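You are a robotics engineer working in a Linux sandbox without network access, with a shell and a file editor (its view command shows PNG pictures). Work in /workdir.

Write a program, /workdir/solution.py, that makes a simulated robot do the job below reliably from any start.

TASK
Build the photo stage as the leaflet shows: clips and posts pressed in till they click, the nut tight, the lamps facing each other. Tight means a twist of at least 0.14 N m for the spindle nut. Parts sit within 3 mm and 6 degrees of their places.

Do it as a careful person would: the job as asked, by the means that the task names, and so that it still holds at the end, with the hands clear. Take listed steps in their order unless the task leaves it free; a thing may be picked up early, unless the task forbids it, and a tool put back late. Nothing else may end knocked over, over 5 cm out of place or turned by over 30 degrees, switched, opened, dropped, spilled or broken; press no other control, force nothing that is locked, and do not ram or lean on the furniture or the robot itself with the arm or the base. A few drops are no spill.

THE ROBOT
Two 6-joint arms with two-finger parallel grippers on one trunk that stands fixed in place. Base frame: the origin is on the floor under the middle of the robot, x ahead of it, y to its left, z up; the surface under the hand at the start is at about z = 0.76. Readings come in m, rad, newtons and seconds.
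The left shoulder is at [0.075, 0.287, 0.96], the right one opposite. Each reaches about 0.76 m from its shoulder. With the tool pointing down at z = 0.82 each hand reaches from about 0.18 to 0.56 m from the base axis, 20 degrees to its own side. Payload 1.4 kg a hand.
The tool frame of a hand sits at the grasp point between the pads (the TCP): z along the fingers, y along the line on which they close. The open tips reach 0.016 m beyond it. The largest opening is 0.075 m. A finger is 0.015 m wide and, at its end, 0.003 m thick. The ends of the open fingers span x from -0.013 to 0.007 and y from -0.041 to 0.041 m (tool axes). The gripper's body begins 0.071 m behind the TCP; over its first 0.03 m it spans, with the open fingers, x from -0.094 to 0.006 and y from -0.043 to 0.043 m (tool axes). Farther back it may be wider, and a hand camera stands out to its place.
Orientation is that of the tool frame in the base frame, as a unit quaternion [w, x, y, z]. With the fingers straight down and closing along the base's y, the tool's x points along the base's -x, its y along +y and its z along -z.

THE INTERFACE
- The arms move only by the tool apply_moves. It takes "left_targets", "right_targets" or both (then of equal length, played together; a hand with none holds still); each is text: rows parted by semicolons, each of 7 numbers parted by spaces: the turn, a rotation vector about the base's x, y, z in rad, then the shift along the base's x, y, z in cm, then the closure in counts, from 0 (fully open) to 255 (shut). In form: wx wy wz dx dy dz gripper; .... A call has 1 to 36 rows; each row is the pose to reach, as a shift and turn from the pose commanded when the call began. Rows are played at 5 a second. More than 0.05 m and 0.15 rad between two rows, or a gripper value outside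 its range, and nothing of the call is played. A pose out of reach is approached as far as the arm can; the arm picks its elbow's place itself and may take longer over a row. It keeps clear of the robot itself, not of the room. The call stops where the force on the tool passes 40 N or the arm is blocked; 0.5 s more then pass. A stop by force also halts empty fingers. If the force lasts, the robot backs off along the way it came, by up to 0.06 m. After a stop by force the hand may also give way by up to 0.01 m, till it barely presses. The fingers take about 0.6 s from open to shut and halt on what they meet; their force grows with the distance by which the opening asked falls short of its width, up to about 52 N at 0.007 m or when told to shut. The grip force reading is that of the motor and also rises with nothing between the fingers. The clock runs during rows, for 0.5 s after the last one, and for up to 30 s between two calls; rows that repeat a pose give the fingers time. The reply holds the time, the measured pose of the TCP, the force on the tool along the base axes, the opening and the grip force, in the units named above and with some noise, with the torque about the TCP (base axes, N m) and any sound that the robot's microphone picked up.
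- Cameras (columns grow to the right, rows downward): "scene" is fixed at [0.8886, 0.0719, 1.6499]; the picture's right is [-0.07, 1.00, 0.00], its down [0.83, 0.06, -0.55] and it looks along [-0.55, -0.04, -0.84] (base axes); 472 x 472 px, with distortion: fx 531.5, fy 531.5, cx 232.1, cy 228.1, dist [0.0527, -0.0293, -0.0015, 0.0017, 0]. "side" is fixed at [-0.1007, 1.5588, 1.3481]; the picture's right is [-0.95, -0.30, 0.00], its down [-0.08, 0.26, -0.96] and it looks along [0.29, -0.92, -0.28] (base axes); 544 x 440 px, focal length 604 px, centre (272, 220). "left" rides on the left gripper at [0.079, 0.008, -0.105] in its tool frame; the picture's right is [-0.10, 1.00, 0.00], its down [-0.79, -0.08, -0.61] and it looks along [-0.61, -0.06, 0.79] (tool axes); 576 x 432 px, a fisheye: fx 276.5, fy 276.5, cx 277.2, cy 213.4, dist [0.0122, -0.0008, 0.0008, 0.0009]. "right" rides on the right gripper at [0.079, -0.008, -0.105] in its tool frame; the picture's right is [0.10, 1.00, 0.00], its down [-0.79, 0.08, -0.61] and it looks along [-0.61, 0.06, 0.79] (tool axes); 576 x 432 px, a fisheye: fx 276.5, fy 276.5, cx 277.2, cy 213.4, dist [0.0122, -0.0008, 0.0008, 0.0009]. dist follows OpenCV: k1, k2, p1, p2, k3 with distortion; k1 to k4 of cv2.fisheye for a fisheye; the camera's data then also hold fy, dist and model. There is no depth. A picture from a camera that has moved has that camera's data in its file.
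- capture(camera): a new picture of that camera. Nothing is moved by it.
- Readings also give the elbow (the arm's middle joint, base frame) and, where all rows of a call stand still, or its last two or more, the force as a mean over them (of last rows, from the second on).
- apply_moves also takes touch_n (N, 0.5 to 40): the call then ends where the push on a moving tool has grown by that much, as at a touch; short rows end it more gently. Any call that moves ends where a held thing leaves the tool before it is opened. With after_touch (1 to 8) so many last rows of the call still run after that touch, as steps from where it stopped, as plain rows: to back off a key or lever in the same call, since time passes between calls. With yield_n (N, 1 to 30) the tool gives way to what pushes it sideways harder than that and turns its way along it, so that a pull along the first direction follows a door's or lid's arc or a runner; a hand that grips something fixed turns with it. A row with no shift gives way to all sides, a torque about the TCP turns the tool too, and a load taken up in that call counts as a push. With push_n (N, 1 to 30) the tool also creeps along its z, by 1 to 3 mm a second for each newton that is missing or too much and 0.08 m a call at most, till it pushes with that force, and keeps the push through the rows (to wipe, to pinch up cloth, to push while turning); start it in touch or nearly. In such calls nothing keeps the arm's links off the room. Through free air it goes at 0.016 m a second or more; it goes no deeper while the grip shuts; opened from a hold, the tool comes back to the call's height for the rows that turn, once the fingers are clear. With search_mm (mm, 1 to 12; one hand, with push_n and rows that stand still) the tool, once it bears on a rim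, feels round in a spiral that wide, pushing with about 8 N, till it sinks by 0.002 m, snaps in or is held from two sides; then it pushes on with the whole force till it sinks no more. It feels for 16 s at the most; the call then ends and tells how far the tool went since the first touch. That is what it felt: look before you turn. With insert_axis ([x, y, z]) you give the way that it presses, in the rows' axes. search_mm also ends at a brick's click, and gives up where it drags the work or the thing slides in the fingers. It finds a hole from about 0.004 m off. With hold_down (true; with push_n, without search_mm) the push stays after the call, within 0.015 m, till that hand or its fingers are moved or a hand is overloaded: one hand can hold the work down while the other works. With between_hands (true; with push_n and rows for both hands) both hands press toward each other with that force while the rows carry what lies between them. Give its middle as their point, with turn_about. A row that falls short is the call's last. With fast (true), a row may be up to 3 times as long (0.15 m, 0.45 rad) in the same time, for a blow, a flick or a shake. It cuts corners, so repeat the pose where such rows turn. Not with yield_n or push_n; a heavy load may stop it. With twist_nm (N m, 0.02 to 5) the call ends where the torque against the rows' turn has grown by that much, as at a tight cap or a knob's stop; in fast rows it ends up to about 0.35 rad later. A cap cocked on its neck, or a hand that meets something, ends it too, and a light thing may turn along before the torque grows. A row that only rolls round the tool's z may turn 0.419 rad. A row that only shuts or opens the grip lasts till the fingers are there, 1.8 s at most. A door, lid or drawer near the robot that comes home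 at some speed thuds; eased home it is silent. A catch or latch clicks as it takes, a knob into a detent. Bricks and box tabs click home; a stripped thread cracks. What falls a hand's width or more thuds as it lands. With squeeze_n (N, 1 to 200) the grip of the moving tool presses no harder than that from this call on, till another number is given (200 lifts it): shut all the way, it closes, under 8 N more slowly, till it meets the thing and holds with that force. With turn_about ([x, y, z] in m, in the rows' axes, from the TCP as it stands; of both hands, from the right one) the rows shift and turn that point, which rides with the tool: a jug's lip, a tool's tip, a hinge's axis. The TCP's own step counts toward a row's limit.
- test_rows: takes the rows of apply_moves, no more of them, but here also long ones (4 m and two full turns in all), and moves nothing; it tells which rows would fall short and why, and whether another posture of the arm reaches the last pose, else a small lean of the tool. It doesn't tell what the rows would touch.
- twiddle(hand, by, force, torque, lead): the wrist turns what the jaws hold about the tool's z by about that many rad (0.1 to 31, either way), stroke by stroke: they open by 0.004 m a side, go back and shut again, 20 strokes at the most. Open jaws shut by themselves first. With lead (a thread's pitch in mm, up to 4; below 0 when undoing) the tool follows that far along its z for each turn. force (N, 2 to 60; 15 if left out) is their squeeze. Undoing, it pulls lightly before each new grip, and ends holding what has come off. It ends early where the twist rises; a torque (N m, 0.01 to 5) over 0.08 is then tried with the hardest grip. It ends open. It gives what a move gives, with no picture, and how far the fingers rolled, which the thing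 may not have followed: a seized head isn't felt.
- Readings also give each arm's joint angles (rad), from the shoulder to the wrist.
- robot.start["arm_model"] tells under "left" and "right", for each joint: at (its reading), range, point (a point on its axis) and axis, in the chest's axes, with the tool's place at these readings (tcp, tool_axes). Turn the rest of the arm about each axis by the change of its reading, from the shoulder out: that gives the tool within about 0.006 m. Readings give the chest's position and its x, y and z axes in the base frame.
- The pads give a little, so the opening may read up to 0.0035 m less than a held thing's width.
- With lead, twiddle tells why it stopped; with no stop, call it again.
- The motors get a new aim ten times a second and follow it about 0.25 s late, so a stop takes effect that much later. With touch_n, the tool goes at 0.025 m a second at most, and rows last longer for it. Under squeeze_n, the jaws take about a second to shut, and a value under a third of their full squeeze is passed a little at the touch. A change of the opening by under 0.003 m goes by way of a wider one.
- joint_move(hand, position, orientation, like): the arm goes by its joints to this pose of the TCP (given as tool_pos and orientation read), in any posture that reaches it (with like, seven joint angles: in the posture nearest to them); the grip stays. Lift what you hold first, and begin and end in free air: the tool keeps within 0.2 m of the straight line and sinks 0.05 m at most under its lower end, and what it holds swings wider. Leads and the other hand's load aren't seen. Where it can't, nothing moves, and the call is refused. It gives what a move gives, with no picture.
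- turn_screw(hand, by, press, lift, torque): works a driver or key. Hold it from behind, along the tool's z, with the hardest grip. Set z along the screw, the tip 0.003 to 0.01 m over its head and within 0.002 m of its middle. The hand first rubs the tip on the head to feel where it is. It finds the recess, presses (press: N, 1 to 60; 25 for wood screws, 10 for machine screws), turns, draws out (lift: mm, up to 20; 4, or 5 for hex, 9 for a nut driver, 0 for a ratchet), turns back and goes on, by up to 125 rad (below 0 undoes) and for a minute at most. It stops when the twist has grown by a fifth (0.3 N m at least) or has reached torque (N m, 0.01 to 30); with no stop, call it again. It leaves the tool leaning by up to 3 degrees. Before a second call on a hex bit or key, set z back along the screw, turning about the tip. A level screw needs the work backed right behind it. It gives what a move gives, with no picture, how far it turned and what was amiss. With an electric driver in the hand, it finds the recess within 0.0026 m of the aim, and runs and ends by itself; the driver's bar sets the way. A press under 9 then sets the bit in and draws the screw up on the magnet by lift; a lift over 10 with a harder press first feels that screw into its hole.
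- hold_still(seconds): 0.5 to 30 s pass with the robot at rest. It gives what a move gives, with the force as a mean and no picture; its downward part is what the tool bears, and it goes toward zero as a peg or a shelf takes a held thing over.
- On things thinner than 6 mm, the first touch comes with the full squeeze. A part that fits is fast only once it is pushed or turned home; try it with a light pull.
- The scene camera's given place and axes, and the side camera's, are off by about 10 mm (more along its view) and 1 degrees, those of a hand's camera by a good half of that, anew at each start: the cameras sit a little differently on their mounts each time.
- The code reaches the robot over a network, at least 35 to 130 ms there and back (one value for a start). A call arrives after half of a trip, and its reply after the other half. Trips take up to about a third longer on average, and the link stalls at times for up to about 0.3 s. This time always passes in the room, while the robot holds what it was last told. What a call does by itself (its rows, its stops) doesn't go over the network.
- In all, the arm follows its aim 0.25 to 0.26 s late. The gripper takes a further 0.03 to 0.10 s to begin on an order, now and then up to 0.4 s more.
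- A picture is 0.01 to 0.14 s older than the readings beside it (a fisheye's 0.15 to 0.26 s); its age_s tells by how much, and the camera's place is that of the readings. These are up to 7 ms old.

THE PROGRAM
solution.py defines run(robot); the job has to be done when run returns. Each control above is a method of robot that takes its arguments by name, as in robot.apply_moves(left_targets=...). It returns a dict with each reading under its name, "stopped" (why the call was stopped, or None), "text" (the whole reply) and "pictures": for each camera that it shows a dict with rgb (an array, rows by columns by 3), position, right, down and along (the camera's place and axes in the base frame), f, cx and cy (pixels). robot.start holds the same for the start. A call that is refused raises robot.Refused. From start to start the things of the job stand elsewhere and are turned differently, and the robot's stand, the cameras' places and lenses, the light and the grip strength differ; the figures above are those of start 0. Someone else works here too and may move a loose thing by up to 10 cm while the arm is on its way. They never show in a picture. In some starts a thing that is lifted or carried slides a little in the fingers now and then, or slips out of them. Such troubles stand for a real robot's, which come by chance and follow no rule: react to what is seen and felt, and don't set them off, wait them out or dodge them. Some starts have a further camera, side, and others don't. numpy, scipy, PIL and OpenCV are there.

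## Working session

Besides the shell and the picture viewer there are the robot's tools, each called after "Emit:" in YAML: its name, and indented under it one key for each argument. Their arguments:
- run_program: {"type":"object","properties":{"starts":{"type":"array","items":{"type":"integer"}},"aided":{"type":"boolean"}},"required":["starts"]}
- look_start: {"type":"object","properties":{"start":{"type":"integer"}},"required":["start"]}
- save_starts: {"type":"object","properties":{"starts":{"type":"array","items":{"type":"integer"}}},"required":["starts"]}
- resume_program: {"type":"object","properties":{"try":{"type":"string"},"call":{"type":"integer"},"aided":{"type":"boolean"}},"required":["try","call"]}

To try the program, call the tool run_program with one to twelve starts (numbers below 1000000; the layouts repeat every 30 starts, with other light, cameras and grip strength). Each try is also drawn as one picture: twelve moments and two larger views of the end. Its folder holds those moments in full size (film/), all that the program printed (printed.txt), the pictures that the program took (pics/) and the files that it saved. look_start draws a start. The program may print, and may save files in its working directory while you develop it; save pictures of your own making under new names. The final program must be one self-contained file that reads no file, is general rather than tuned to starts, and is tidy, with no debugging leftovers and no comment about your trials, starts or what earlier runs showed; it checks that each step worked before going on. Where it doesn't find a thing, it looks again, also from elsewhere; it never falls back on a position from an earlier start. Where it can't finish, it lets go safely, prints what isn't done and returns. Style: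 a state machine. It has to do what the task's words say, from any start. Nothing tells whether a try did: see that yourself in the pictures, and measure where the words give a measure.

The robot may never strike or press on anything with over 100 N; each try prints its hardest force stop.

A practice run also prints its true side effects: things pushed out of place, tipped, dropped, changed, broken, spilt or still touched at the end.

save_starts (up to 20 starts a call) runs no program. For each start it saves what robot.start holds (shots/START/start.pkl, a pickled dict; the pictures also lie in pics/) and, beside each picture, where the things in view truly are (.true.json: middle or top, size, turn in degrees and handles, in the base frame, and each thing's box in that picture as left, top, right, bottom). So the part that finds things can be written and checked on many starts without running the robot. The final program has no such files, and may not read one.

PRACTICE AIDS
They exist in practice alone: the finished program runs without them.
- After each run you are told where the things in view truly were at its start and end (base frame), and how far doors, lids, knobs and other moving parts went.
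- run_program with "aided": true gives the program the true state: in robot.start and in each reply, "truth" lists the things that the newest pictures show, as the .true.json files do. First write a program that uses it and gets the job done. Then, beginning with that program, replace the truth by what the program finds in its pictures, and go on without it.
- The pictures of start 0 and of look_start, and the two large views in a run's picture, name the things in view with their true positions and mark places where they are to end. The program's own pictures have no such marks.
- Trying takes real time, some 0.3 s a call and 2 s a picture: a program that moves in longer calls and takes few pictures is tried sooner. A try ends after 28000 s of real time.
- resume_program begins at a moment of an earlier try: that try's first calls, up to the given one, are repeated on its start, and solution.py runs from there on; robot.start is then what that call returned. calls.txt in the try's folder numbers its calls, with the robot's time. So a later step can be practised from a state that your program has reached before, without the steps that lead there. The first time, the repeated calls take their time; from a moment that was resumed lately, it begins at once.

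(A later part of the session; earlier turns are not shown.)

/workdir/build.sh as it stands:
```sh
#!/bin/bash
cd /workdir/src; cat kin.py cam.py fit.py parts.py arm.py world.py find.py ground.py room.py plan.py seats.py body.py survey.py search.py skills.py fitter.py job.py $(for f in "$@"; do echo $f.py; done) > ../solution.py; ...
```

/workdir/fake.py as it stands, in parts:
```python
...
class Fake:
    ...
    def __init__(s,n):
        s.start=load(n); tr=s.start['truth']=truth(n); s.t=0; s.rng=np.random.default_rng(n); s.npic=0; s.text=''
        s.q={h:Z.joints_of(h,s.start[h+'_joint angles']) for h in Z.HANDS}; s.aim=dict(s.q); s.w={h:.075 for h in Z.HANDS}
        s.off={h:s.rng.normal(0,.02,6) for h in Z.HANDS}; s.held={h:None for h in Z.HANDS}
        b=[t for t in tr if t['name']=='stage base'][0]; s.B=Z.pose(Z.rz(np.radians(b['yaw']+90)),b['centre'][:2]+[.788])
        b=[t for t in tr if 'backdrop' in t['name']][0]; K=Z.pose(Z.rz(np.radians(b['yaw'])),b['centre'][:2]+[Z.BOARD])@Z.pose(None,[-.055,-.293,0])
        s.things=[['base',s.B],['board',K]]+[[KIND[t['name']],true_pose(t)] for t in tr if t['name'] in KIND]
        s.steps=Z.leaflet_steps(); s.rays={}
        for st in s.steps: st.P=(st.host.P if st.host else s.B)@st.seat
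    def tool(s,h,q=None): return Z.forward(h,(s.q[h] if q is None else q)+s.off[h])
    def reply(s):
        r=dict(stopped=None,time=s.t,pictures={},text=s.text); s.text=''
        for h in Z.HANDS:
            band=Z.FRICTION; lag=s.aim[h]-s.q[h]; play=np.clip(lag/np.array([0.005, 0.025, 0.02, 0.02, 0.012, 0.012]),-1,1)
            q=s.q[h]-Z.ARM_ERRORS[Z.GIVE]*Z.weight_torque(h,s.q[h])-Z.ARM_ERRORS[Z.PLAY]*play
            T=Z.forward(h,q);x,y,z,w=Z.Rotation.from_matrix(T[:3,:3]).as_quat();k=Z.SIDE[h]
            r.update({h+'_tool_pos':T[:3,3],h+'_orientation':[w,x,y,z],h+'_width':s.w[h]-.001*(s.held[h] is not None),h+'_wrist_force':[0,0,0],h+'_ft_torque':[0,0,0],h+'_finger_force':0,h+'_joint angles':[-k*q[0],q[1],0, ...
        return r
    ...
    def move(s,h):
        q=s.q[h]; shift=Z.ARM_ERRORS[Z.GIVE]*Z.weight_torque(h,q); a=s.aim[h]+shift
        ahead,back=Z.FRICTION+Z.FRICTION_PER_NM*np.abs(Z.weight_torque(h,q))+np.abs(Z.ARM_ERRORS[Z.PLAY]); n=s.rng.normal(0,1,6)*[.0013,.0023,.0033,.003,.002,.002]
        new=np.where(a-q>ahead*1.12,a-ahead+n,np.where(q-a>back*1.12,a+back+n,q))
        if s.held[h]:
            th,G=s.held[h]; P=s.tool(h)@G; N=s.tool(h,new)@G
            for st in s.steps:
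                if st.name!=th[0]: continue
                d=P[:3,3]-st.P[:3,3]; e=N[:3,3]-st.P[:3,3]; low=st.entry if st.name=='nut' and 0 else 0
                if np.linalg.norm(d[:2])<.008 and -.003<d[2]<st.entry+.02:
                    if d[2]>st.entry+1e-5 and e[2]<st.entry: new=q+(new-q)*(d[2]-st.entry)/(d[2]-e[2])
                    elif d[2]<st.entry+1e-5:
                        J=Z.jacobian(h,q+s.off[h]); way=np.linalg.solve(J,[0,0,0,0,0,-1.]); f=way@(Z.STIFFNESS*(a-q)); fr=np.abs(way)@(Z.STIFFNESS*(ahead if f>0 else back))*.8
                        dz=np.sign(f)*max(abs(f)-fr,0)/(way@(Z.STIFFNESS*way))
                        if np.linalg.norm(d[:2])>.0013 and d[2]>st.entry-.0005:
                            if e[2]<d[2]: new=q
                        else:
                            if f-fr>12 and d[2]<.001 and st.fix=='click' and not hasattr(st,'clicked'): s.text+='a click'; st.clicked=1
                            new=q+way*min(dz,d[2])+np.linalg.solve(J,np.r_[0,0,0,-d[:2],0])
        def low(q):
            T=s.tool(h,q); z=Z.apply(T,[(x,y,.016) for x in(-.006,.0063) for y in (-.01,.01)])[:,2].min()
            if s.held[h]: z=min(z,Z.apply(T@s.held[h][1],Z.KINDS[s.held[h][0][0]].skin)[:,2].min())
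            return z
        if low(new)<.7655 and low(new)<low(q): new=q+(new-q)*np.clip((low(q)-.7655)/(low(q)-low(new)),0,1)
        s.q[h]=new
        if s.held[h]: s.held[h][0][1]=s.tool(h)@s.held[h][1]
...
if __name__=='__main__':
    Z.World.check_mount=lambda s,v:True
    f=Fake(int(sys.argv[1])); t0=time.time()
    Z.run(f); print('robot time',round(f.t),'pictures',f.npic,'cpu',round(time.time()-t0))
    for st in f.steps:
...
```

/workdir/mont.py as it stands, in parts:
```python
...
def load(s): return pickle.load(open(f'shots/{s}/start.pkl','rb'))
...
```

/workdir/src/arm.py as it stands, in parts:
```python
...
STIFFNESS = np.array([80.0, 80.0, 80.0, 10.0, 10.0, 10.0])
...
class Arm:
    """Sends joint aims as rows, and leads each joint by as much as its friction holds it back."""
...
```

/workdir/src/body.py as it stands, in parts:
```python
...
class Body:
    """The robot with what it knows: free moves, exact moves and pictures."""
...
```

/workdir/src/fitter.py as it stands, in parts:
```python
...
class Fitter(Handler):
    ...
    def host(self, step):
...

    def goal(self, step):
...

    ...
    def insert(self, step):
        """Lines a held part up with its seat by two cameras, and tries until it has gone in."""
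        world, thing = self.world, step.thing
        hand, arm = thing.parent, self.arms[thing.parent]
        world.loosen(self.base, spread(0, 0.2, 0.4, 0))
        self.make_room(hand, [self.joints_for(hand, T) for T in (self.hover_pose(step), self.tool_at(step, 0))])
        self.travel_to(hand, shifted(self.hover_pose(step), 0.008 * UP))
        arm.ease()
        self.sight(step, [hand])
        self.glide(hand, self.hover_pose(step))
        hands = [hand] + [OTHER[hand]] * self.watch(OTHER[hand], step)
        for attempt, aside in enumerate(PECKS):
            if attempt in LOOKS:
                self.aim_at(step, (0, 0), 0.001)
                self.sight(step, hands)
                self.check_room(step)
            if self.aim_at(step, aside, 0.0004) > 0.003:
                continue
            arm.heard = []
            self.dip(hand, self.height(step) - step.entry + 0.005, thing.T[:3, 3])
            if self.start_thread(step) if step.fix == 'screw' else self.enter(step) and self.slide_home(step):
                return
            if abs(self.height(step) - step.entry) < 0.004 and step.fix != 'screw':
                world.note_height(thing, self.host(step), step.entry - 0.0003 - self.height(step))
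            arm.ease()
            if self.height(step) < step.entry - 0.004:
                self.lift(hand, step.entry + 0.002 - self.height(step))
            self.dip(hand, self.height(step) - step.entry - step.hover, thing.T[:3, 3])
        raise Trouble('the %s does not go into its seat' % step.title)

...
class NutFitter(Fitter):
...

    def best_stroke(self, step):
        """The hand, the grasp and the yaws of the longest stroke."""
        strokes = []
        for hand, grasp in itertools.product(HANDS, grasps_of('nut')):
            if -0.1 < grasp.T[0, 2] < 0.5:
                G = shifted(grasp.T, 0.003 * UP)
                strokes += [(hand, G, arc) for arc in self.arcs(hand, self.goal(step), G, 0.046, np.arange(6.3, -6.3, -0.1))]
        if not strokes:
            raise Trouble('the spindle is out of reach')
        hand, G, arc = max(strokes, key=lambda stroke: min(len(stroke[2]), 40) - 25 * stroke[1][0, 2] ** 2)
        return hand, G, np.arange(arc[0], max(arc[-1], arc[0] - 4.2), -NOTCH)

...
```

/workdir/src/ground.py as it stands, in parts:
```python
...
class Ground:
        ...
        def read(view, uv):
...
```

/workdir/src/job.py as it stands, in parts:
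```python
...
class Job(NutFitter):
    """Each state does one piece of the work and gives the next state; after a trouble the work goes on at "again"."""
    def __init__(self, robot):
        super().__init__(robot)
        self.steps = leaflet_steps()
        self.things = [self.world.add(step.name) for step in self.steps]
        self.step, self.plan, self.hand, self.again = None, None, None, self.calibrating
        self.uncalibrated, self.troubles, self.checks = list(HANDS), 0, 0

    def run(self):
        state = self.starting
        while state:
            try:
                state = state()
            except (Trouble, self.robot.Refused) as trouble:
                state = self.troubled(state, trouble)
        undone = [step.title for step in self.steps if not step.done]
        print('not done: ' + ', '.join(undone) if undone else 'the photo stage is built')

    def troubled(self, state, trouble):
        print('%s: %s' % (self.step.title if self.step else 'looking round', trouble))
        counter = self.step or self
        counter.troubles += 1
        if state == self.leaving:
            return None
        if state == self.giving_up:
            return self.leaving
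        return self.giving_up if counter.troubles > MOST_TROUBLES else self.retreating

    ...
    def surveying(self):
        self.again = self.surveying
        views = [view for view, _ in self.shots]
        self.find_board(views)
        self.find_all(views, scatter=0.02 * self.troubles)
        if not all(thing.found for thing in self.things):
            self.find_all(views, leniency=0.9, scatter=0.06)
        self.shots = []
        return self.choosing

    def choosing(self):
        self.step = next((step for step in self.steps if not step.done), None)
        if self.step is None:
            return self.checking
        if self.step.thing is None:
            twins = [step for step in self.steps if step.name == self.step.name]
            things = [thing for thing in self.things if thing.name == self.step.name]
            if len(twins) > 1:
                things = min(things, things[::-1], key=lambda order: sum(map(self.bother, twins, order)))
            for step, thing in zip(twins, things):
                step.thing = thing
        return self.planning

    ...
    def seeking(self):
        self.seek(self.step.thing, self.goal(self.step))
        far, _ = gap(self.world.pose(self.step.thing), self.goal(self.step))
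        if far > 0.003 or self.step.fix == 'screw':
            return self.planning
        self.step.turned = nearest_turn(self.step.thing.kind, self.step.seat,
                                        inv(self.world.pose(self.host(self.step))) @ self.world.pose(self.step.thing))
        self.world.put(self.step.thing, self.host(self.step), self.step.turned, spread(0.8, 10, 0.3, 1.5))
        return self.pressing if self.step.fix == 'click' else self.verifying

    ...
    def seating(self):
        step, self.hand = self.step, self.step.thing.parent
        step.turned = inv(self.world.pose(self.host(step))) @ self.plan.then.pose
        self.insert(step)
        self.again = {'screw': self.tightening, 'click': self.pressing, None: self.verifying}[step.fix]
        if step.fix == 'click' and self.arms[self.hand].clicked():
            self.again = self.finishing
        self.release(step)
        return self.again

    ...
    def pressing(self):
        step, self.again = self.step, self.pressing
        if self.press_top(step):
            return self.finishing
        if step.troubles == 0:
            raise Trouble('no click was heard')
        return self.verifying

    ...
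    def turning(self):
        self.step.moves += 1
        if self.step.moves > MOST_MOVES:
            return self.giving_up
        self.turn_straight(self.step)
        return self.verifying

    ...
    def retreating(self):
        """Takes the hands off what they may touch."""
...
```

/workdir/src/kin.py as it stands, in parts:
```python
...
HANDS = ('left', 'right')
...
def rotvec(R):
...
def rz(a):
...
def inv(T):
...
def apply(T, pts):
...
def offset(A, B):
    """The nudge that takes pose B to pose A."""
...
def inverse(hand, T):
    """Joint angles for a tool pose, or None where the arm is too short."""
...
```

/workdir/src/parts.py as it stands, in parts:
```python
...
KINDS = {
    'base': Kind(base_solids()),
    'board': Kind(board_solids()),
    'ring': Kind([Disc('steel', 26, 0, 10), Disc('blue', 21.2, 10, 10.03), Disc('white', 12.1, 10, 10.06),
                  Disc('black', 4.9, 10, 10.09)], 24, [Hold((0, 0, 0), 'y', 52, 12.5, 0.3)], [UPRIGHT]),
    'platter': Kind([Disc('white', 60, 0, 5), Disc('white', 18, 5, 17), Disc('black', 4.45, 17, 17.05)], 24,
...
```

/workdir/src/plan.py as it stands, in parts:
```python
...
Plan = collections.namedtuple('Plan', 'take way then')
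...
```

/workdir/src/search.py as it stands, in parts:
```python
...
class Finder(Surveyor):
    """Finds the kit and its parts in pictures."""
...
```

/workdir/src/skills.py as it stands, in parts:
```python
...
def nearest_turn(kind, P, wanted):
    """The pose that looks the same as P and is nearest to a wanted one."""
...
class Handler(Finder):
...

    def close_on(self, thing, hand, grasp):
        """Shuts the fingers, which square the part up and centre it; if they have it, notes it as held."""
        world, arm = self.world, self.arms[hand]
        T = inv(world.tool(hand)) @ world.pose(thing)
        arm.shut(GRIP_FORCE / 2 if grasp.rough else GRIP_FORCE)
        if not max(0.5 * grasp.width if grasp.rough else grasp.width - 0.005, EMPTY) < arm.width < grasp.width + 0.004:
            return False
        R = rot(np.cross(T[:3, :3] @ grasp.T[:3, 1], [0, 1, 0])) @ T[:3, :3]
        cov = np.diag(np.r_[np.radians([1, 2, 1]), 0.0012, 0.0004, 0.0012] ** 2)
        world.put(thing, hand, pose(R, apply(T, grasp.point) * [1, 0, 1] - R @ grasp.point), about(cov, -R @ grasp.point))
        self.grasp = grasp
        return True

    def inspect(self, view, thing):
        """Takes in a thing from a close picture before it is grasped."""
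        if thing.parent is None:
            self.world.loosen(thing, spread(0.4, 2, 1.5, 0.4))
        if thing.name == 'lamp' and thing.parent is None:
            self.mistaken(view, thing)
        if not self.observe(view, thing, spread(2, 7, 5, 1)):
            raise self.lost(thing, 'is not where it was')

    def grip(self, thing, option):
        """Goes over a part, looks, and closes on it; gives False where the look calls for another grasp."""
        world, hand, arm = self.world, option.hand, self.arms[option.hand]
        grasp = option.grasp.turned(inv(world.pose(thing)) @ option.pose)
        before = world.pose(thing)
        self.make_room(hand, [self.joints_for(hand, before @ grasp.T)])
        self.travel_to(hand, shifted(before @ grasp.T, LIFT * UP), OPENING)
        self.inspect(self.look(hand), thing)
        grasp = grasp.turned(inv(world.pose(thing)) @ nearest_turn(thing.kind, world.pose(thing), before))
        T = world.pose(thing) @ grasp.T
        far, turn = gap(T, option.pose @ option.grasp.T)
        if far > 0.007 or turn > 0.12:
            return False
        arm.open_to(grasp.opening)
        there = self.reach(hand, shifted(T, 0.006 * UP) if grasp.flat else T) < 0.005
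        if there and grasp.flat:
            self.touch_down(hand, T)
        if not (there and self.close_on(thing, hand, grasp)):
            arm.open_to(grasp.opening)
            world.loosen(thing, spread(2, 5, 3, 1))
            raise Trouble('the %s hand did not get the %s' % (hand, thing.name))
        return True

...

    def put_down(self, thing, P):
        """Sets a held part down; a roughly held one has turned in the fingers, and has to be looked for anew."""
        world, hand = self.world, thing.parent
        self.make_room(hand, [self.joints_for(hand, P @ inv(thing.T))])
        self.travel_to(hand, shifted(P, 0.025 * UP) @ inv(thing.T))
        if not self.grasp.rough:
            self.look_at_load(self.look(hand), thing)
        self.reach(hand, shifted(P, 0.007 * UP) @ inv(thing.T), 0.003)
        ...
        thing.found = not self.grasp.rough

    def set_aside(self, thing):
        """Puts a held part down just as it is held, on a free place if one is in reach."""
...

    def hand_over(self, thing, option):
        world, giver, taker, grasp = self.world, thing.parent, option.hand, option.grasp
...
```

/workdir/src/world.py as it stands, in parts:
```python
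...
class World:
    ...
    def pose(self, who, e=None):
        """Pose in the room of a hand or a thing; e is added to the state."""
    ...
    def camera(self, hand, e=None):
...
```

```bash
cd /workdir && cat > src/rec.py <<'EOF'


# ---- dev only
import pickle,time,traceback,io,zlib,base64
class Rec:
    def __init__(s,robot):
        s.r=robot; s.start=robot.start; s.Refused=robot.Refused; s.log=[]; s.n=0; s.t0=time.time(); s.t=0; s.out=open('trace.txt','w')
    def __getattr__(s,name):
        f=getattr(s.r,name)
        def call(**kw):
            try: r=f(**kw)
            except s.Refused as e:
                s.say('REFUSED',name,e); raise
            s.n+=1; s.t=r.get('time',s.t)
            k={a:b for a,b in r.items() if a not in('pictures','text') and (a!='truth' or name=='capture')}
            k['pictures']={c:{a:b for a,b in p.items() if a!='rgb'} for c,p in r.get('pictures',{}).items()}
            s.log.append(dict(n=s.n,name=name,kw=kw,reply=k))
            if r.get('stopped') or any('reach' in a for a in r): s.say('STOP',r.get('stopped'),[a for a in r if 'reach' in a])
            if r.get('heard'): s.say('HEARD',r['heard'])
            return r
        return call
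    def say(s,*a):
        print(s.n,'%.0f'%s.t,*a,file=s.out); s.out.flush()
    def note(s,**kw): s.log.append(dict(n=s.n,name='note',**kw))
    def save(s): pickle.dump(s.log,open('log.pkl','wb'))
REC=[None]; DEPTH=[0]
def say(*a): REC[0].say('  '*DEPTH[0]+' '.join(map(str,a)))
def fmt(x):
    if isinstance(x,Step): return x.title
    if isinstance(x,Thing): return x.name
    if isinstance(x,Option): return 'Opt(%s %.2f w%.0f z%s%s at %s)'%(x.hand,x.cost,x.grasp.width*1000,fmt((x.pose@x.grasp.T)[:3,2]),' rough'*x.grasp.rough,fmt(x.pose[:3,3]))
    if isinstance(x,Plan): return 'Plan(%s, %s, %s)'%(fmt(x.take),x.way,fmt(x.then))
    if isinstance(x,View): return 'view#%s'%getattr(x,'n','')
    if isinstance(x,np.ndarray): return np.array2string(x[:3,3] if x.shape==(4,4) else x,precision=4,suppress_small=True,threshold=8,max_line_width=200)
    if isinstance(x,(float,np.floating)): return '%.4g'%x
    if isinstance(x,(tuple,list)): return '('+','.join(map(fmt,x[:6]))+')'
    if isinstance(x,(Grasp,Guess,map)): return type(x).__name__
    return str(x)
def trace(cls,name,after=None):
    f=getattr(cls,name)
    def g(self,*a,**k):
        DEPTH[0]+=1; n0=REC[0].n
        try: r=f(self,*a,**k)
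        except Exception as e:
            DEPTH[0]-=1; say('[%d]'%n0,name,fmt(a),'RAISED',repr(e)); raise
        DEPTH[0]-=1; say('[%d]'%n0,name,fmt(a),'->',fmt(r),after(self,*a) if after else ''); return r
    setattr(cls,name,g)
def where(self,*a):
    st=self.step
    if st is None or st.thing is None or not st.thing.found: return ''
    e=offset(self.world.pose(st.thing),nearest_turn(st.thing.kind,self.goal(st),self.world.pose(st.thing)))
    return '| off deg %s mm %s'%(np.degrees(e[:3]).round(1),(e[3:]*1000).round(1))
def held(self,hand,*a):
    return where(self)+' strain %s'%(self.arms[hand].strain*STIFFNESS).round(2)
_send=Arm.send
def send(self,aims,grip=None,**o):
    q0=self.q; r=_send(self,aims,grip,**o)
    self.robot.note(kind='send',hand=self.hand,q0=q0,q=self.q,aim=self.aim,rows=len(aims),width=self.width,f=self.reply[self.hand+'_wrist_force'],t=self.reply[self.hand+'_ft_torque'])
    return r
Arm.send=send
_look=Body.look
def look(self,hand):
    v=_look(self,hand); w=self.world; v.n=self.robot.n; self.robot.pics=getattr(self.robot,'pics',0)+1 if 'pics' in self.robot.__dict__ else 1
    say('look',hand,'pic',self.robot.pics)
    self.robot.note(kind='look',hand=hand,tag=None,cam=w.camera(hand),tools={h:w.tool(h) for h in HANDS},
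          arms={h:{k:x for k,x in a.__dict__.items() if k not in('robot','reply','mate')} for h,a in self.arms.items()},errors=copy.deepcopy(w.errors),
          things=[(t.name,t.found,t.parent if not isinstance(t.parent,Thing) else w.things.index(t.parent),t.T.copy(),w.pose(t)) for t in w.things])
    return v
Body.look=look
_match=World.match
def match(self,view,thing,start=None,search=True,move=None):
    m=_match(self,view,thing,start,search,move); e=offset(m.T,self.pose(thing))
    say('  match',thing.name,'loose'*(move is not None),'q %.2f n %d s %.2f'%(m.quality,m.count,m.score),np.degrees(e[:3]).round(1),(e[3:]*1000).round(1))
    REC[0].note(kind='match',view=getattr(view,'n',0),thing=thing.name,index=self.things.index(thing),T=m.T,T0=self.pose(thing),cam=self.camera(view.hand),score=m.score,quality=m.quality,loose=move is not None)
    return m
World.match=match
_settle=Finder.settle
def settle(self,thing,guess):
    _settle(self,thing,guess); say('found',thing.name,'%.2f'%guess.score,fmt(apply(thing.T,thing.kind.middle)),'z',fmt(thing.T[:3,2]),'x',fmt(thing.T[:3,0]))
Finder.settle=settle
for n in ('grip','put_down','hand_over','set_aside','watch','check_mount','mistaken','press_top','examine','fault','find_all','seek','tighten','stroke','find_board','calibrate','turn_straight','bother','park'):
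    trace(World if n=='check_mount' else Job,n)
for n in ('enter','slide_home','start_thread','aim_at','sight','insert'): trace(Job,n,where)
for n in ('dip','push','reach','touch_down'): trace(Job,n,held)
trace(Job,'close_on',lambda s,t,h,g:'width %.1f of %.1f'%(s.arms[h].width*1000,g.width*1000))
trace(Job,'best_stroke'); trace(Planner,'plan')
class Freezer(pickle.Pickler):
    def persistent_id(s,o):
        if o is REC[0]: return ('robot',)
        if isinstance(o,type) and globals().get(o.__name__) is o: return ('class',o.__name__)
        for n,k in KINDS.items():
            if o is k: return ('kind',n)
            if o is k.solids: return ('solids',n)
        if isinstance(o,dict) and 'pictures' in o: return ('reply',)
        if isinstance(o,View): return ('none',)
class Thawer(pickle.Unpickler):
    def persistent_load(s,p):
        return {'robot':lambda:REC[0],'class':lambda:globals()[p[1]],'kind':lambda:KINDS[p[1]],'solids':lambda:KINDS[p[1]].solids,'reply':lambda:REC[0].start,'none':lambda:None}[p[0]]()
def freeze(x):
    b=io.BytesIO(); Freezer(b).dump(x); return zlib.compress(b.getvalue(),1)
def thaw(b): return Thawer(io.BytesIO(zlib.decompress(b))).load()
RESUME=None; STOP_AFTER=None; SKIP=(); LIMIT=4500
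def skipping(job):
    for hand in HANDS:
        if job.load(hand): job.set_aside(job.load(hand))
    job.retreating()
    bad=[job.step]
    for s in job.steps:
        if s.host in bad or any(m in bad for m in s.marks) or s.name=='plinth' and any(b.name=='nut' for b in bad) or s.name=='platter' and any(b.name=='ring' for b in bad): bad.append(s)
    for s in bad: s.done=True; s.skipped=True; print('SKIPPED',s.title)
    return job.choosing
def run(robot):
    rec=REC[0]=Rec(robot)
    if RESUME: job,state=thaw(base64.b64decode(RESUME)); state=getattr(job,state); [a.read(robot.start) for a in job.arms.values()]
    else: job=Job(rec); state=job.starting
    for s in job.steps:
        if s.title in SKIP: s.done=s.skipped=True
    try:
        while state:
            name=state.__name__
            if name=='giving_up' and job.step and not getattr(job.step,'skipped',0) and rec.t<LIMIT: state=functools.partial(skipping,job); name='skipping'
            if name=='checking' and any(getattr(s,'skipped',0) for s in job.steps): state,name=job.leaving,'leaving'
            if rec.t>LIMIT and name in('planning','verifying'): print('TIME'); state,name=job.giving_up,'giving_up'
            say('==',name,fmt(job.step),'wall %.0f cpu %.0f'%(time.time()-rec.t0,time.process_time()))
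            if not job.shots and name not in('starting','skipping'): rec.note(kind='state',state=name,step=fmt(job.step),job=freeze((job,name)))
            if name=='finishing':
                print('%s %.0f;'%(job.step.title,rec.t),end=' '); rec.save()
                if job.step.title==STOP_AFTER: break
            try: state=state()
            except (Trouble,rec.Refused) as trouble:
                say('TROUBLE',trouble); state=job.troubled(state,trouble)
    except Exception:
        print(traceback.format_exc()[-900:]); say(traceback.format_exc())
    print('undone',[s.title for s in job.steps if not s.done or getattr(s,'skipped',0)],'calls',rec.n,'t',round(rec.t),'wall',round(time.time()-rec.t0))
    rec.save()
EOF
cat > mkres.py <<'EOF'
"""python mkres.py RUN n [python settings...]: state note at call n -> src/state.py"""
import sys,pickle,base64
L=pickle.load(open(f'/workdir/runs/{sys.argv[1]}/log.pkl','rb')); e=[e for e in L if e.get('kind')=='state' and e['n']==int(sys.argv[2])][0]
open('src/state.py','w').write("\nRESUME=%r\n"%base64.b64encode(e['job'])+'\n'.join(sys.argv[3:])+'\n'); print(e['state'],e['step'])
EOF
python - <<'EOF'
import re
s=open('/workdir/fake.py').read()
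s=s.replace("r=dict(stopped=None,time=s.t,pictures={},text=s.text); s.text=''","r=dict(stopped=None,time=s.t,pictures={},text='',heard=s.text); s.text=''")
s=s.replace("if f-fr>12 and d[2]<.001","if f-fr>2 and d[2]<.001")
s=s.replace("""                if np.linalg.norm(d[:2])<.008 and -.003<d[2]<st.entry+.02:
""","""                if st.name=='nut' and np.linalg.norm(d[:2])<.002 and (d[2]<st.entry+.0003 or s.run>0):
                    turn=-Z.rotvec(N[:3,:3]@P[:3,:3].T)[2]
                    if s.run>.5 or turn>.01:
                        turn=min(turn,39-s.run); s.run+=turn
                        N=Z.pose(Z.rz(-turn)@P[:3,:3],st.P[:3,3]+[0,0,st.entry*(1-s.run/39)]); new=Z.inverse(h,N@Z.inv(G))-s.off[h]; continue
                    elif e[2]<d[2]: new=q; continue
                if np.linalg.norm(d[:2])<.008 and -.003<d[2]<st.entry+.02:
""")
s=s.replace("s.npic=0;","s.npic=0; s.run=0;")
s=s.replace("    Z.World.check_mount=lambda s,v:True\n","    Z.World.check_mount=lambda s,v:True\n    os.makedirs('/tmp/f'+sys.argv[1],exist_ok=True); os.chdir('/tmp/f'+sys.argv[1])\n")
open('/workdir/fake.py','w').write(s)
EOF
cat mont.py | head -20; ./build.sh rec; export OMP_NUM_THREADS=1; (timeout 560 python fake.py 1 > /tmp/f1.txt 2>&1 &  timeout 560 python fake.py 22 > /tmp/f22.txt 2>&1; wait); cat /tmp/f1.txt /tmp/f22.txt
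```

```text
import pickle,sys,cv2,numpy as np
def load(s): return pickle.load(open(f'shots/{s}/start.pkl','rb'))
def mont(ims,cols,w,h):
    rows=(len(ims)+cols-1)//cols
    M=np.zeros((rows*h,cols*w,3),np.uint8)
    for i,(t,im) in enumerate(ims):
        sc=min(w/im.shape[1],h/im.shape[0])
        im=cv2.resize(im,None,fx=sc,fy=sc,interpolation=cv2.INTER_AREA if sc<1 else cv2.INTER_CUBIC)[:h,:w]
        r,c=divmod(i,cols)
        M[r*h:r*h+im.shape[0],c*w:c*w+im.shape[1]]=im
        cv2.putText(M,str(t),(c*w+4,r*h+18),0,0.6,(255,255,0),2)
    return M
if __name__=='__main__':
  for k in range(0,20,12):
    ims=[(s,load(s)['pictures']['scene']['rgb']) for s in range(k,min(k+12,20))]
    cv2.imwrite(f'v/scene{k}.png',mont(ims,4,480,480)[...,::-1])
  for s in range(20):
    d=load(s); print(s,{k:(v['rgb'].shape,np.round(v['position'],2),v['f'],v.get('model')) for k,v in d['pictures'].items()})
Traceback (most recent call last):
  File "/workdir/fake.py", line 107, in <module>
    f=Fake(int(sys.argv[1])); t0=time.time()
  File "/workdir/fake.py", line 21, in __init__
    s.start=load(n); tr=s.start['truth']=truth(n); s.t=0; s.rng=np.random.default_rng(n); s.npic=0; s.run=0; s.text=''
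            ~~~~^^^
  File "/workdir/mont.py", line 2, in load
    def load(s): return pickle.load(open(f'shots/{s}/start.pkl','rb'))
                                    ~~~~^^^^^^^^^^^^^^^^^^^^^^^^^^^^^
FileNotFoundError: [Errno 2] No such file or directory: 'shots/1/start.pkl'
Traceback (most recent call last):
  File "/workdir/fake.py", line 107, in <module>
    f=Fake(int(sys.argv[1])); t0=time.time()
  File "/workdir/fake.py", line 21, in __init__
    s.start=load(n); tr=s.start['truth']=truth(n); s.t=0; s.rng=np.random.default_rng(n); s.npic=0; s.run=0; s.text=''
            ~~~~^^^
  File "/workdir/mont.py", line 2, in load
    def load(s): return pickle.load(open(f'shots/{s}/start.pkl','rb'))
                                    ~~~~^^^^^^^^^^^^^^^^^^^^^^^^^^^^^
FileNotFoundError: [Errno 2] No such file or directory: 'shots/22/start.pkl'
```

```bash
cd /workdir && sed -i "s#open(f'shots/#open(f'/workdir/shots/#" mont.py; export OMP_NUM_THREADS=1; (timeout 560 python fake.py 1 > /tmp/f1.txt 2>&1 &  timeout 560 python fake.py 22 > /tmp/f22.txt 2>&1; wait); cat /tmp/f1.txt /tmp/f22.txt
```

```text
bearing ring 203; platter 266; spindle nut 667; plinth 716; left clip 798; right clip 847; left post 909; right post 948; left lamp 1014; right lamp 1075; orange filter: the orange filter does not go into its seat
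orange filter: the orange filter does not go into its seat
orange filter: the orange filter does not go into its seat
orange filter: the orange filter does not go into its seat
orange filter: the orange filter does not go into its seat
orange filter: the orange filter does not go into its seat
orange filter: the orange filter does not go into its seat
orange filter: the orange filter does not go into its seat
orange filter: the orange filter does not go into its seat
SKIPPED orange filter
blue filter: the blue filter does not go into its seat
blue filter 3594; backdrop 3650; undone ['orange filter'] calls 2290 t 3664 wall 495
robot time 3664 pictures 160 cpu 495
bearing ring 0.0; platter 0.0; spindle nut 0.0; plinth 0.0; left clip 0.0; right clip 0.0; left post 0.0; right post 0.0; left lamp 0.0; right lamp 0.0; orange filter 291.3; blue filter 0.0; backdrop 0.0; 
```

```bash
cd /workdir && grep -n "==\|TROUBLE\|plan " /tmp/f22/trace.txt | cut -c1-260 | tail -70
```

```text
905:684 1098 == retreating orange filter wall 353 cpu 346
906:684 1098 == planning orange filter wall 353 cpu 346
907:684 1098 [684] plan ([0.4994 0.1677 0.8513],orange filter,Grasp) -> Plan(Opt(left 0.00 w37 z[ 0.203  -0.1113 -0.9728] at [0.4945 0.1719 0.8969]), seat, Opt(left 0.26 w37 z[ 0.2085 -0.1173 -0.971 ] at [0.4994 0.1677 0.8513])) 
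908:684 1098 == seating orange filter wall 353 cpu 346
1066:870 1367 TROUBLE the orange filter does not go into its seat
1067:870 1367 == retreating orange filter wall 373 cpu 363
1068:870 1367 == planning orange filter wall 373 cpu 363
1069:870 1367 [870] plan ([0.4995 0.1678 0.8513],orange filter,Grasp) -> Plan(Opt(left 0.00 w37 z[ 0.1823 -0.1065 -0.9775] at [0.4917 0.1725 0.8979]), seat, Opt(left 0.25 w37 z[ 0.2094 -0.1182 -0.9707] at [0.4995 0.1678 0.8513])) 
1070:870 1367 == seating orange filter wall 373 cpu 363
1210:1015 1584 == verifying orange filter wall 395 cpu 380
1239:1025 1597 == planning orange filter wall 402 cpu 385
1240:1025 1597 [1025] plan ([0.4994 0.1678 0.8514],orange filter,None) -> Plan(Opt(left 3.13 w37 z[ 0.8926 -0.4483 -0.0474] at [0.4992 0.1674 0.8435]), seat, Opt(left 1.33 w37 z[ 0.8581 -0.509  -0.0685] at [0.4994 0.1678 0.8514])) 
1241:1025 1597 == taking orange filter wall 402 cpu 386
1246:1028 1604 == planning orange filter wall 403 cpu 387
1247:1028 1604 [1028] plan ([0.4993 0.1678 0.8514],orange filter,None) -> Plan(Opt(left 0.45 w10 z[ 0.1732  0.1943 -0.9655] at [0.4908 0.1594 0.8508]), seat, Opt(left 0.71 w10 z[ 0.1425  0.2379 -0.9608] at [0.4993 0.1678 0.8514])) 
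1248:1028 1604 == taking orange filter wall 404 cpu 388
1255:1037 1622 == planning orange filter wall 406 cpu 390
1256:1037 1622 [1037] plan ([0.4993 0.1678 0.8514],orange filter,Grasp) -> Plan(Opt(left 0.00 w10 z[ 0.1218  0.2222 -0.9674] at [0.4887 0.1602 0.8959]), seat, Opt(left 0.71 w10 z[ 0.1416  0.2364 -0.9613] at [0.4993 0.1678 0.8514])) 
1257:1037 1622 == seating orange filter wall 406 cpu 390
1336:1113 1730 == verifying orange filter wall 418 cpu 400
1365:1122 1745 == planning orange filter wall 424 cpu 406
1366:1122 1745 [1122] plan ([0.4995 0.1678 0.8514],orange filter,None) RAISED Trouble('no way to bring the orange filter to its place')
1367:1122 1745 TROUBLE no way to bring the orange filter to its place
1368:1122 1745 == retreating orange filter wall 433 cpu 413
1369:1122 1745 == planning orange filter wall 433 cpu 413
1370:1122 1745 [1122] plan ([0.4995 0.1678 0.8514],orange filter,None) RAISED Trouble('no way to bring the orange filter to its place')
1371:1122 1745 TROUBLE no way to bring the orange filter to its place
1372:1122 1745 == retreating orange filter wall 442 cpu 421
1373:1122 1745 == planning orange filter wall 442 cpu 421
1374:1122 1745 [1122] plan ([0.4995 0.1678 0.8514],orange filter,None) RAISED Trouble('no way to bring the orange filter to its place')
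1375:1122 1745 TROUBLE no way to bring the orange filter to its place
1376:1122 1745 == retreating orange filter wall 449 cpu 428
1377:1122 1745 == planning orange filter wall 449 cpu 428
1378:1122 1745 [1122] plan ([0.4995 0.1678 0.8514],orange filter,None) RAISED Trouble('no way to bring the orange filter to its place')
1379:1122 1745 TROUBLE no way to bring the orange filter to its place
1380:1122 1745 == retreating orange filter wall 457 cpu 435
1381:1122 1745 == planning orange filter wall 457 cpu 435
1382:1122 1745 [1122] plan ([0.4995 0.1678 0.8514],orange filter,None) RAISED Trouble('no way to bring the orange filter to its place')
1383:1122 1745 TROUBLE no way to bring the orange filter to its place
1384:1122 1745 == retreating orange filter wall 466 cpu 443
1385:1122 1745 == planning orange filter wall 466 cpu 443
1386:1122 1745 [1122] plan ([0.4995 0.1678 0.8514],orange filter,None) RAISED Trouble('no way to bring the orange filter to its place')
1387:1122 1745 TROUBLE no way to bring the orange filter to its place
1388:1122 1745 == retreating orange filter wall 473 cpu 450
1389:1122 1745 == planning orange filter wall 473 cpu 450
1390:1122 1745 [1122] plan ([0.4995 0.1678 0.8514],orange filter,None) RAISED Trouble('no way to bring the orange filter to its place')
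1391:1122 1745 TROUBLE no way to bring the orange filter to its place
1392:1122 1745 == skipping orange filter wall 481 cpu 457
1393:1122 1745 == choosing orange filter wall 481 cpu 457
1394:1122 1745 == planning blue filter wall 481 cpu 457
1395:1122 1745 [1122] plan ([ 0.4724 -0.0215  0.8511],blue filter,None) -> Plan(Opt(right 0.10 w10 z[ 0.4406  0.0038 -0.8977] at [ 0.5172 -0.145   0.7661]), seat, Opt(right 0.37 w10 z[ 0.1185  0.4257 -0.8971] at [ 0.4724 -0.0215  0.8511])) 
1396:1122 1745 == taking blue filter wall 482 cpu 458
1403:1130 1758 == planning blue filter wall 483 cpu 459
1404:1130 1758 [1130] plan ([ 0.4725 -0.0215  0.8511],blue filter,Grasp) -> Plan(Opt(right 0.00 w10 z[ 0.4345 -0.0028 -0.9007] at [ 0.5173 -0.1459  0.8097]), seat, Opt(right 0.35 w10 z[ 0.1179  0.4237 -0.8981] at [ 0.4725 -0.0215  0.8511])) 
1405:1130 1758 == seating blue filter wall 483 cpu 459
1561:1328 2057 TROUBLE the blue filter does not go into its seat
1562:1328 2057 == retreating blue filter wall 503 cpu 477
1563:1328 2057 == planning blue filter wall 503 cpu 477
1564:1328 2057 [1328] plan ([ 0.472  -0.0214  0.8513],blue filter,Grasp) -> Plan(Opt(right 0.00 w10 z[ 0.0874  0.4176 -0.9044] at [ 0.4599 -0.0252  0.8959]), seat, Opt(right 0.27 w10 z[ 0.1183  0.4235 -0.8981] at [ 0.472  -0.0214  0.8513])) 
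1565:1328 2057 == seating blue filter wall 503 cpu 477
1724:1512 2339 TROUBLE the blue filter does not go into its seat
1725:1512 2339 == retreating blue filter wall 523 cpu 494
1726:1512 2339 == planning blue filter wall 524 cpu 494
1727:1512 2339 [1512] plan ([ 0.4719 -0.0214  0.8513],blue filter,Grasp) -> Plan(Opt(right 0.00 w10 z[ 0.0882  0.4196 -0.9034] at [ 0.4602 -0.025   0.8967]), seat, Opt(right 0.27 w10 z[ 0.1155  0.4253 -0.8977] at [ 0.4719 -0.0214  0.8513])) 
1728:1512 2339 == seating blue filter wall 524 cpu 494
1887:1716 2648 TROUBLE the blue filter does not go into its seat
1888:1716 2648 == retreating blue filter wall 543 cpu 512
1889:1716 2648 == planning blue filter wall 543 cpu 512
1890:1716 2648 [1716] plan ([ 0.4719 -0.0214  0.8513],blue filter,Grasp) -> Plan(Opt(right 0.00 w10 z[ 0.0944  0.4265 -0.8996] at [ 0.4624 -0.023   0.8977]), seat, Opt(right 0.27 w10 z[ 0.1155  0.4231 -0.8987] at [ 0.4719 -0.0214  0.8513])) 
1891:1716 2648 == seating blue filter wall 543 cpu 512
```

```bash
cd /workdir && awk '/== seating orange/{c++} c==1' /tmp/f1/trace.txt | head -70 | cut -c1-200; grep "stroke" /tmp/f1/trace.txt | cut -c1-200 | sed 's/(.*)//' | head -30
```

```text
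652 1098 == seating orange filter wall 280 cpu 274
656 1105     look left pic 76
656 1105       match orange  q 0.91 n 93 s 1.38 [-0.1  0.1 -0.1] [ 0.8 -0.6 -0.8]
656 1105       match orange loose q 0.91 n 94 s 1.38 [-0.1  0.1 -0.1] [ 0.9 -0.7 -0.8]
656 1105       match base  q 0.99 n 290 s 0.74 [-0.1 -0.   0. ] [ 0.2 -0.3 -0.2]
656 1105       match base loose q 0.99 n 290 s 0.74 [-0.1 -0.   0. ] [ 0.2 -0.4 -0.2]
656 1105       match lamp  q 0.94 n 207 s 0.72 [ 0.  -0.1 -0.2] [-0.7 -0.4  0.4]
656 1105       match lamp loose q 0.95 n 208 s 0.73 [ 0.  -0.  -0.2] [-0.7 -0.4  0.4]
656 1105   [654] sight (orange filter,(left)) -> None | off deg [-0.4 -1.9  0.1] mm [ 2.2 -1.9 55.3]
658 1114   [657] watch (right,orange filter) -> True 
661 1117   [658] aim_at (orange filter,(0,0),0.001) -> 0.0003191 | off deg [-0.1 -2.4 -0.3] mm [ 2.5 -0.5 47.7]
663 1118     look left pic 77
663 1118       match orange  q 0.92 n 95 s 1.39 [ 0. -0. -0.] [ 0.3 -0.2 -0.2]
663 1118       match orange loose q 0.92 n 95 s 1.38 [ 0.  -0.  -0.1] [ 0.4 -0.2 -0.2]
663 1118       match base  q 0.99 n 304 s 0.75 [-0.   0.  -0.1] [ 0.2  0.2 -0.2]
663 1118       match base loose q 0.99 n 304 s 0.75 [-0.   0.  -0.1] [ 0.2  0.2 -0.3]
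663 1118       match lamp  q 0.97 n 186 s 0.74 [ 0.  -0.  -0.1] [-0.3  0.1  0.3]
663 1118       match lamp loose q 0.97 n 186 s 0.74 [ 0.  -0.  -0.1] [-0.3  0.1  0.3]
665 1119     look right pic 78
665 1119       match orange  q 0.89 n 68 s 1.45 [-0.  -0.1  0.2] [ 0.1 -0.   0.2]
665 1119       match orange loose q 0.89 n 68 s 1.45 [ 0.  -0.1  0.4] [0.2 0.  0.2]
665 1119       match base  q 0.98 n 173 s 0.65 [ 0.2 -0.  -0.1] [ 0.1 -0.5 -0.1]
665 1119       match base loose q 0.98 n 173 s 0.65 [ 0.3  0.  -0.1] [ 0.1 -1.  -0.1]
665 1119       match lamp  q 0.95 n 247 s 0.74 [-0.1 -0.  -0. ] [-0.5  0.1  0.5]
665 1119       match lamp loose q 0.95 n 246 s 0.74 [-0.2 -0.  -0.1] [-0.5  0.1  0.5]
665 1119   [661] sight (orange filter,(left,right)) -> None | off deg [-0.1 -2.4 -0.1] mm [ 3.1 -0.8 47.3]
672 1127   [665] aim_at (orange filter,(0,0),0.0004) -> 0.0003919 | off deg [-0.1 -2.3 -0. ] mm [ 2.3 -0.5 47. ]
673 1130   [672] dip (left,0.01887,[ 0.0278 -0.0001  0.0458]) -> True | off deg [ 0.1 -0.1 -0. ] mm [-0.3 -0.3 32.8] strain [0.   0.56 0.   0.   0.   0.  ]
674 1133     [673] push (left,[ 0.0278 -0.0001  0.0458],2,0.003,1.5,12) -> True | off deg [ 0.1 -0.2  0. ] mm [ 0.3 -0.1 33.3] strain [0.   0.68 1.13 0.   0.   0.  ]
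675 1136     [674] push (left,[ 0.0278 -0.0001  0.0458],4,0.003,3,12) -> True | off deg [ 0.1 -0.3  0. ] mm [ 0.7 -0.2 34.2] strain [0.   1.4  1.93 0.   0.   0.  ]
675 1136   [673] enter (orange filter) -> False | off deg [ 0.1 -0.3  0. ] mm [ 0.7 -0.2 34.2]
677 1139   [676] dip (left,-0.01415,[ 0.0278 -0.0001  0.0458]) -> True | off deg [-0.1 -2.4  0.1] mm [ 2.5 -0.2 47.7] strain [0. 0. 0. 0. 0. 0.]
678 1140   [677] aim_at (orange filter,(0,0),0.001) -> 0.0003748 | off deg [-0.1 -2.4 -0. ] mm [ 2.4 -0.5 47.5]
680 1140     look left pic 79
680 1140       match orange  q 0.92 n 95 s 1.39 [ 0.   0.  -0.1] [ 0.1 -0.   0.1]
680 1140       match orange loose q 0.92 n 95 s 1.39 [ 0.1  0.  -0.1] [ 0.1 -0.1  0.1]
680 1140       match base  q 0.99 n 306 s 0.74 [-0.   0.  -0.1] [ 0.1 -0.  -0.1]
680 1140       match base loose q 0.99 n 306 s 0.74 [-0.   0.  -0.1] [ 0.1 -0.  -0.1]
680 1140       match lamp  q 0.96 n 181 s 0.74 [ 0.  0. -0.] [ 0. -0. -0.]
680 1140       match lamp loose q 0.96 n 181 s 0.74 [ 0.1  0.  -0.1] [ 0. -0. -0.]
682 1141     look right pic 80
682 1141       match orange  q 0.90 n 69 s 1.46 [ 0.  -0.1  0.1] [-0.  -0.  -0.1]
682 1141       match orange loose q 0.90 n 69 s 1.46 [ 0.1 -0.1  0.1] [-0.   0.  -0.1]
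682 1141       match base  q 0.98 n 173 s 0.65 [ 0.1  0.  -0. ] [ 0.1 -0.2 -0.2]
682 1141       match base loose q 0.99 n 173 s 0.66 [ 0.3  0.1 -0. ] [ 0.1 -0.7 -0.2]
682 1141       match lamp  q 0.95 n 246 s 0.74 [-0.1  0.  -0. ] [-0.1  0.1 -0. ]
682 1141       match lamp loose q 0.95 n 247 s 0.74 [-0.1  0.  -0.1] [-0.1  0.1 -0. ]
682 1141   [678] sight (orange filter,(left,right)) -> None | off deg [-0.  -2.4  0. ] mm [ 2.5 -0.5 47.5]
683 1142   [682] aim_at (orange filter,(0,0),0.0004) -> 0.0003553 | off deg [-0.  -2.4  0. ] mm [ 2.5 -0.5 47.5]
684 1144   [683] dip (left,0.0194,[ 0.0278 -0.      0.0458]) -> True | off deg [ 0.2 -0.1  0. ] mm [-0.3 -0.3 32.7] strain [0.   0.56 0.   0.   0.   0.  ]
685 1147     [684] push (left,[ 0.0278 -0.      0.0458],2,0.003,1.5,12) -> True | off deg [ 0.1 -0.2  0.1] mm [ 0.1 -0.1 33. ] strain [0.   0.68 1.13 0.   0.   0.  ]
686 1150     [685] push (left,[ 0.0278 -0.      0.0458],4,0.003,3,12) -> True | off deg [ 0.1 -0.3  0. ] mm [ 0.4 -0.2 33.8] strain [0.   1.4  1.92 0.   0.   0.  ]
686 1150   [684] enter (orange filter) -> False | off deg [ 0.1 -0.3  0. ] mm [ 0.4 -0.2 33.8]
688 1153   [687] dip (left,-0.01416,[ 0.0278 -0.      0.0458]) -> True | off deg [-0.1 -2.4  0.1] mm [ 2.5 -0.2 47.5] strain [0. 0. 0. 0. 0. 0.]
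691 1157   [688] aim_at (orange filter,(1.5,0),0.0004) -> 0.0003802 | off deg [-0.  -2.8  0.1] mm [ 4.5 -0.4 48.2]
692 1159   [691] dip (left,0.02013,[ 0.0278 -0.      0.0458]) -> True | off deg [ 0.2 -0.4  0.1] mm [ 1.7 -0.2 32.6] strain [0.   0.55 0.   0.   0.   0.  ]
693 1162     [692] push (left,[ 0.0278 -0.      0.0458],2,0.003,1.5,12) -> True | off deg [ 0.2 -0.5  0.1] mm [ 2.   0.1 32.9] strain [0.   0.68 1.13 0.   0.   0.  ]
694 1165     [693] push (left,[ 0.0278 -0.      0.0458],4,0.003,3,12) -> True | off deg [ 0.2 -0.6  0.1] mm [ 2.2 -0.  33.6] strain [0.   1.41 1.92 0.   0.   0.  ]
694 1165   [692] enter (orange filter) -> False | off deg [ 0.2 -0.6  0.1] mm [ 2.2 -0.  33.6]
696 1168   [695] dip (left,-0.01416,[ 0.0278 -0.      0.0458]) -> True | off deg [-0.1 -2.9  0.2] mm [ 4.7 -0.  48.8] strain [0. 0. 0. 0. 0. 0.]
699 1172   [696] aim_at (orange filter,(-1.5,0),0.0004) -> 0.0004635 | off deg [ 0.1 -2.   0.1] mm [ 0.6 -0.  46.7]
700 1174   [699] dip (left,0.01861,[ 0.0278 -0.      0.0458]) -> True | off deg [0.3 1.1 0.1] mm [-3.4  0.2 26.6] strain [0. 0. 0. 0. 0. 0.]
700 1174   [700] enter (orange filter) -> True | off deg [0.3 1.1 0.1] mm [-3.4  0.2 26.6]
701 1176     [700] push (left,[ 0.0278 -0.      0.0458],2,0.012,0,6) -> True | off deg [0.5 3.6 0.1] mm [-14.3   1.3   4.8] strain [0. 0. 0. 0. 0. 0.]
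702 1177     [701] push (left,[ 0.0278 -0.      0.0458],2,0.006746,0,6) -> True | off deg [0.6 5.1 0.1] mm [-20.8   1.7  -7.6] strain [0. 0. 0. 0. 0. 0.]
702 1177   [700] slide_home (orange filter) -> False | off deg [0.6 5.1 0.1] mm [-20.8   1.7  -7.6]
705 1182   [704] dip (left,-0.01314,[ 0.0278 -0.      0.0458]) -> True | off deg [0.5 3.1 0.2] mm [-19.1   1.9  47.8] strain [0. 0. 0. 0. 0. 0.]
717 1198   [705] aim_at (orange filter,(0,1.5),0.0004) -> 0.0004656 | off deg [ 0.4 -2.4 -0. ] mm [ 3.   1.2 47.4]
718 1200   [717] dip (left,0.01929,[ 0.0278 -0.      0.0458]) -> True | off deg [ 0.6 -0.  -0. ] mm [ 0.3  1.4 32.5] strain [0.   0.53 0.   0.   0.   0.  ]
719 1203     [718] push (left,[ 0.0278 -0.      0.0458],2,0.003,1.5,12) -> True | off deg [ 0.5 -0.1  0. ] mm [ 0.5  1.6 32.7] strain [0.   0.67 1.13 0.   0.   0.  ]
179 330   [179] best_stroke  
195 358   [183] stroke  
210 386   [197] stroke  
225 415   [212] stroke  
239 443   [227] stroke  
255 471   [243] stroke  
269 498   [257] stroke  
294 536   [271] stroke  
328 580   [296] stroke  
364 625   [332] stroke  
382 652   [366] stroke  
391 665   [385] stroke  
```

```bash
cd /workdir && cat > /tmp/dbg.py <<'EOF'
import sys,os
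sys.path.insert(0,'/workdir')
import fake,solution as Z,numpy as np
Z.World.check_mount=lambda s,v:True
os.makedirs('/tmp/fd',exist_ok=True); os.chdir('/tmp/fd')
Z.SKIP=('bearing ring','platter','spindle nut','plinth','left clip','right clip','right post','right lamp','blue filter','backdrop'); Z.LIMIT=500
f=fake.Fake(1)
_e=Z.Job.enter
def e(s,step):
    st=[t for t in f.steps if t.title==step.title][0]; h=step.thing.parent
    print(step.title,(Z.offset(f.held[h][0][1],st.P)*1000).round(1),[ (Z.offset(T,st.host.P)*1000).round(1) for n,T in f.things if st.host and n==st.host.name],flush=True)
    return _e(s,step)
Z.Job.enter=e
Z.run(f)
EOF
export OMP_NUM_THREADS=1; timeout 400 python /tmp/dbg.py
```

```text
left post [ -2.9  -0.8 790.1  -0.   -0.   13. ] []
left post 196; left lamp [-1.4000e+00  5.5000e+00  2.3555e+03 -0.0000e+00  0.0000e+00  1.1700e+01] [array([ -2.9,  -0.8, 790.1,  -0. ,   0. ,   0. ]), array([    0. ,     0. , -1570.8,    97. ,  -308. ,    -6. ])]
left lamp 256; orange filter [  -5.1   10.5 -787.2    8.6   23.6   28.6] [array([-1.4000e+00,  5.5000e+00,  2.3555e+03, -0.0000e+00,  0.0000e+00,
        0.0000e+00]), array([   0. ,    0. , 3124.1, -118. , -399. ,  -82.3])]
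orange filter [  -5.7   11.8 -787.2    8.7   23.6   29.7] [array([-1.4000e+00,  5.5000e+00,  2.3555e+03, -0.0000e+00,  0.0000e+00,
        0.0000e+00]), array([   0. ,    0. , 3124.1, -118. , -399. ,  -82.3])]
orange filter [  -6.5    4.4 -786.7   10.2   22.9   28.9] [array([-1.4000e+00,  5.5000e+00,  2.3555e+03, -0.0000e+00,  0.0000e+00,
        0.0000e+00]), array([   0. ,    0. , 3124.1, -118. , -399. ,  -82.3])]
orange filter [  -6.9   13.  -785.1    7.3   23.5   29.9] [array([-1.4000e+00,  5.5000e+00,  2.3555e+03, -0.0000e+00,  0.0000e+00,
        0.0000e+00]), array([   0. ,    0. , 3124.1, -118. , -399. ,  -82.3])]
orange filter [  -0.    12.7 -789.6    9.    24.6   28.4] [array([-1.4000e+00,  5.5000e+00,  2.3555e+03, -0.0000e+00,  0.0000e+00,
        0.0000e+00]), array([   0. ,    0. , 3124.1, -118. , -399. ,  -82.3])]
orange filter [ -15.9   11.3 -785.4    8.6   21.7   29.3] [array([-1.4000e+00,  5.5000e+00,  2.3555e+03, -0.0000e+00,  0.0000e+00,
        0.0000e+00]), array([   0. ,    0. , 3124.1, -118. , -399. ,  -82.3])]
orange filter [  -8.1   12.5 -781.6    8.8   23.5   29.1] [array([-1.4000e+00,  5.5000e+00,  2.3555e+03, -0.0000e+00,  0.0000e+00,
        0.0000e+00]), array([   0. ,    0. , 3124.1, -118. , -399. ,  -82.3])]
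orange filter [   3.     8.2 -781.9   10.8   25.3   28.7] [array([-1.4000e+00,  5.5000e+00,  2.3555e+03, -0.0000e+00,  0.0000e+00,
        0.0000e+00]), array([   0. ,    0. , 3124.1, -118. , -399. ,  -82.3])]
orange filter [ -20.9   15.  -784.2    7.    21.1   29.5] [array([-1.4000e+00,  5.5000e+00,  2.3555e+03, -0.0000e+00,  0.0000e+00,
        0.0000e+00]), array([   0. ,    0. , 3124.1, -118. , -399. ,  -82.3])]
orange filter [ -16.8    6.9 -787.3   10.6   21.2   28.9] [array([-1.4000e+00,  5.5000e+00,  2.3555e+03, -0.0000e+00,  0.0000e+00,
        0.0000e+00]), array([   0. ,    0. , 3124.1, -118. , -399. ,  -82.3])]
orange filter [-6.00e-01  1.86e+01 -7.87e+02  6.40e+00  2.51e+01  2.84e+01] [array([-1.4000e+00,  5.5000e+00,  2.3555e+03, -0.0000e+00,  0.0000e+00,
        0.0000e+00]), array([   0. ,    0. , 3124.1, -118. , -399. ,  -82.3])]
orange filter: the orange filter does not go into its seat
TIME
undone ['bearing ring', 'platter', 'spindle nut', 'plinth', 'left clip', 'right clip', 'right post', 'right lamp', 'orange filter', 'blue filter', 'backdrop'] calls 326 t 546 wall 220
```

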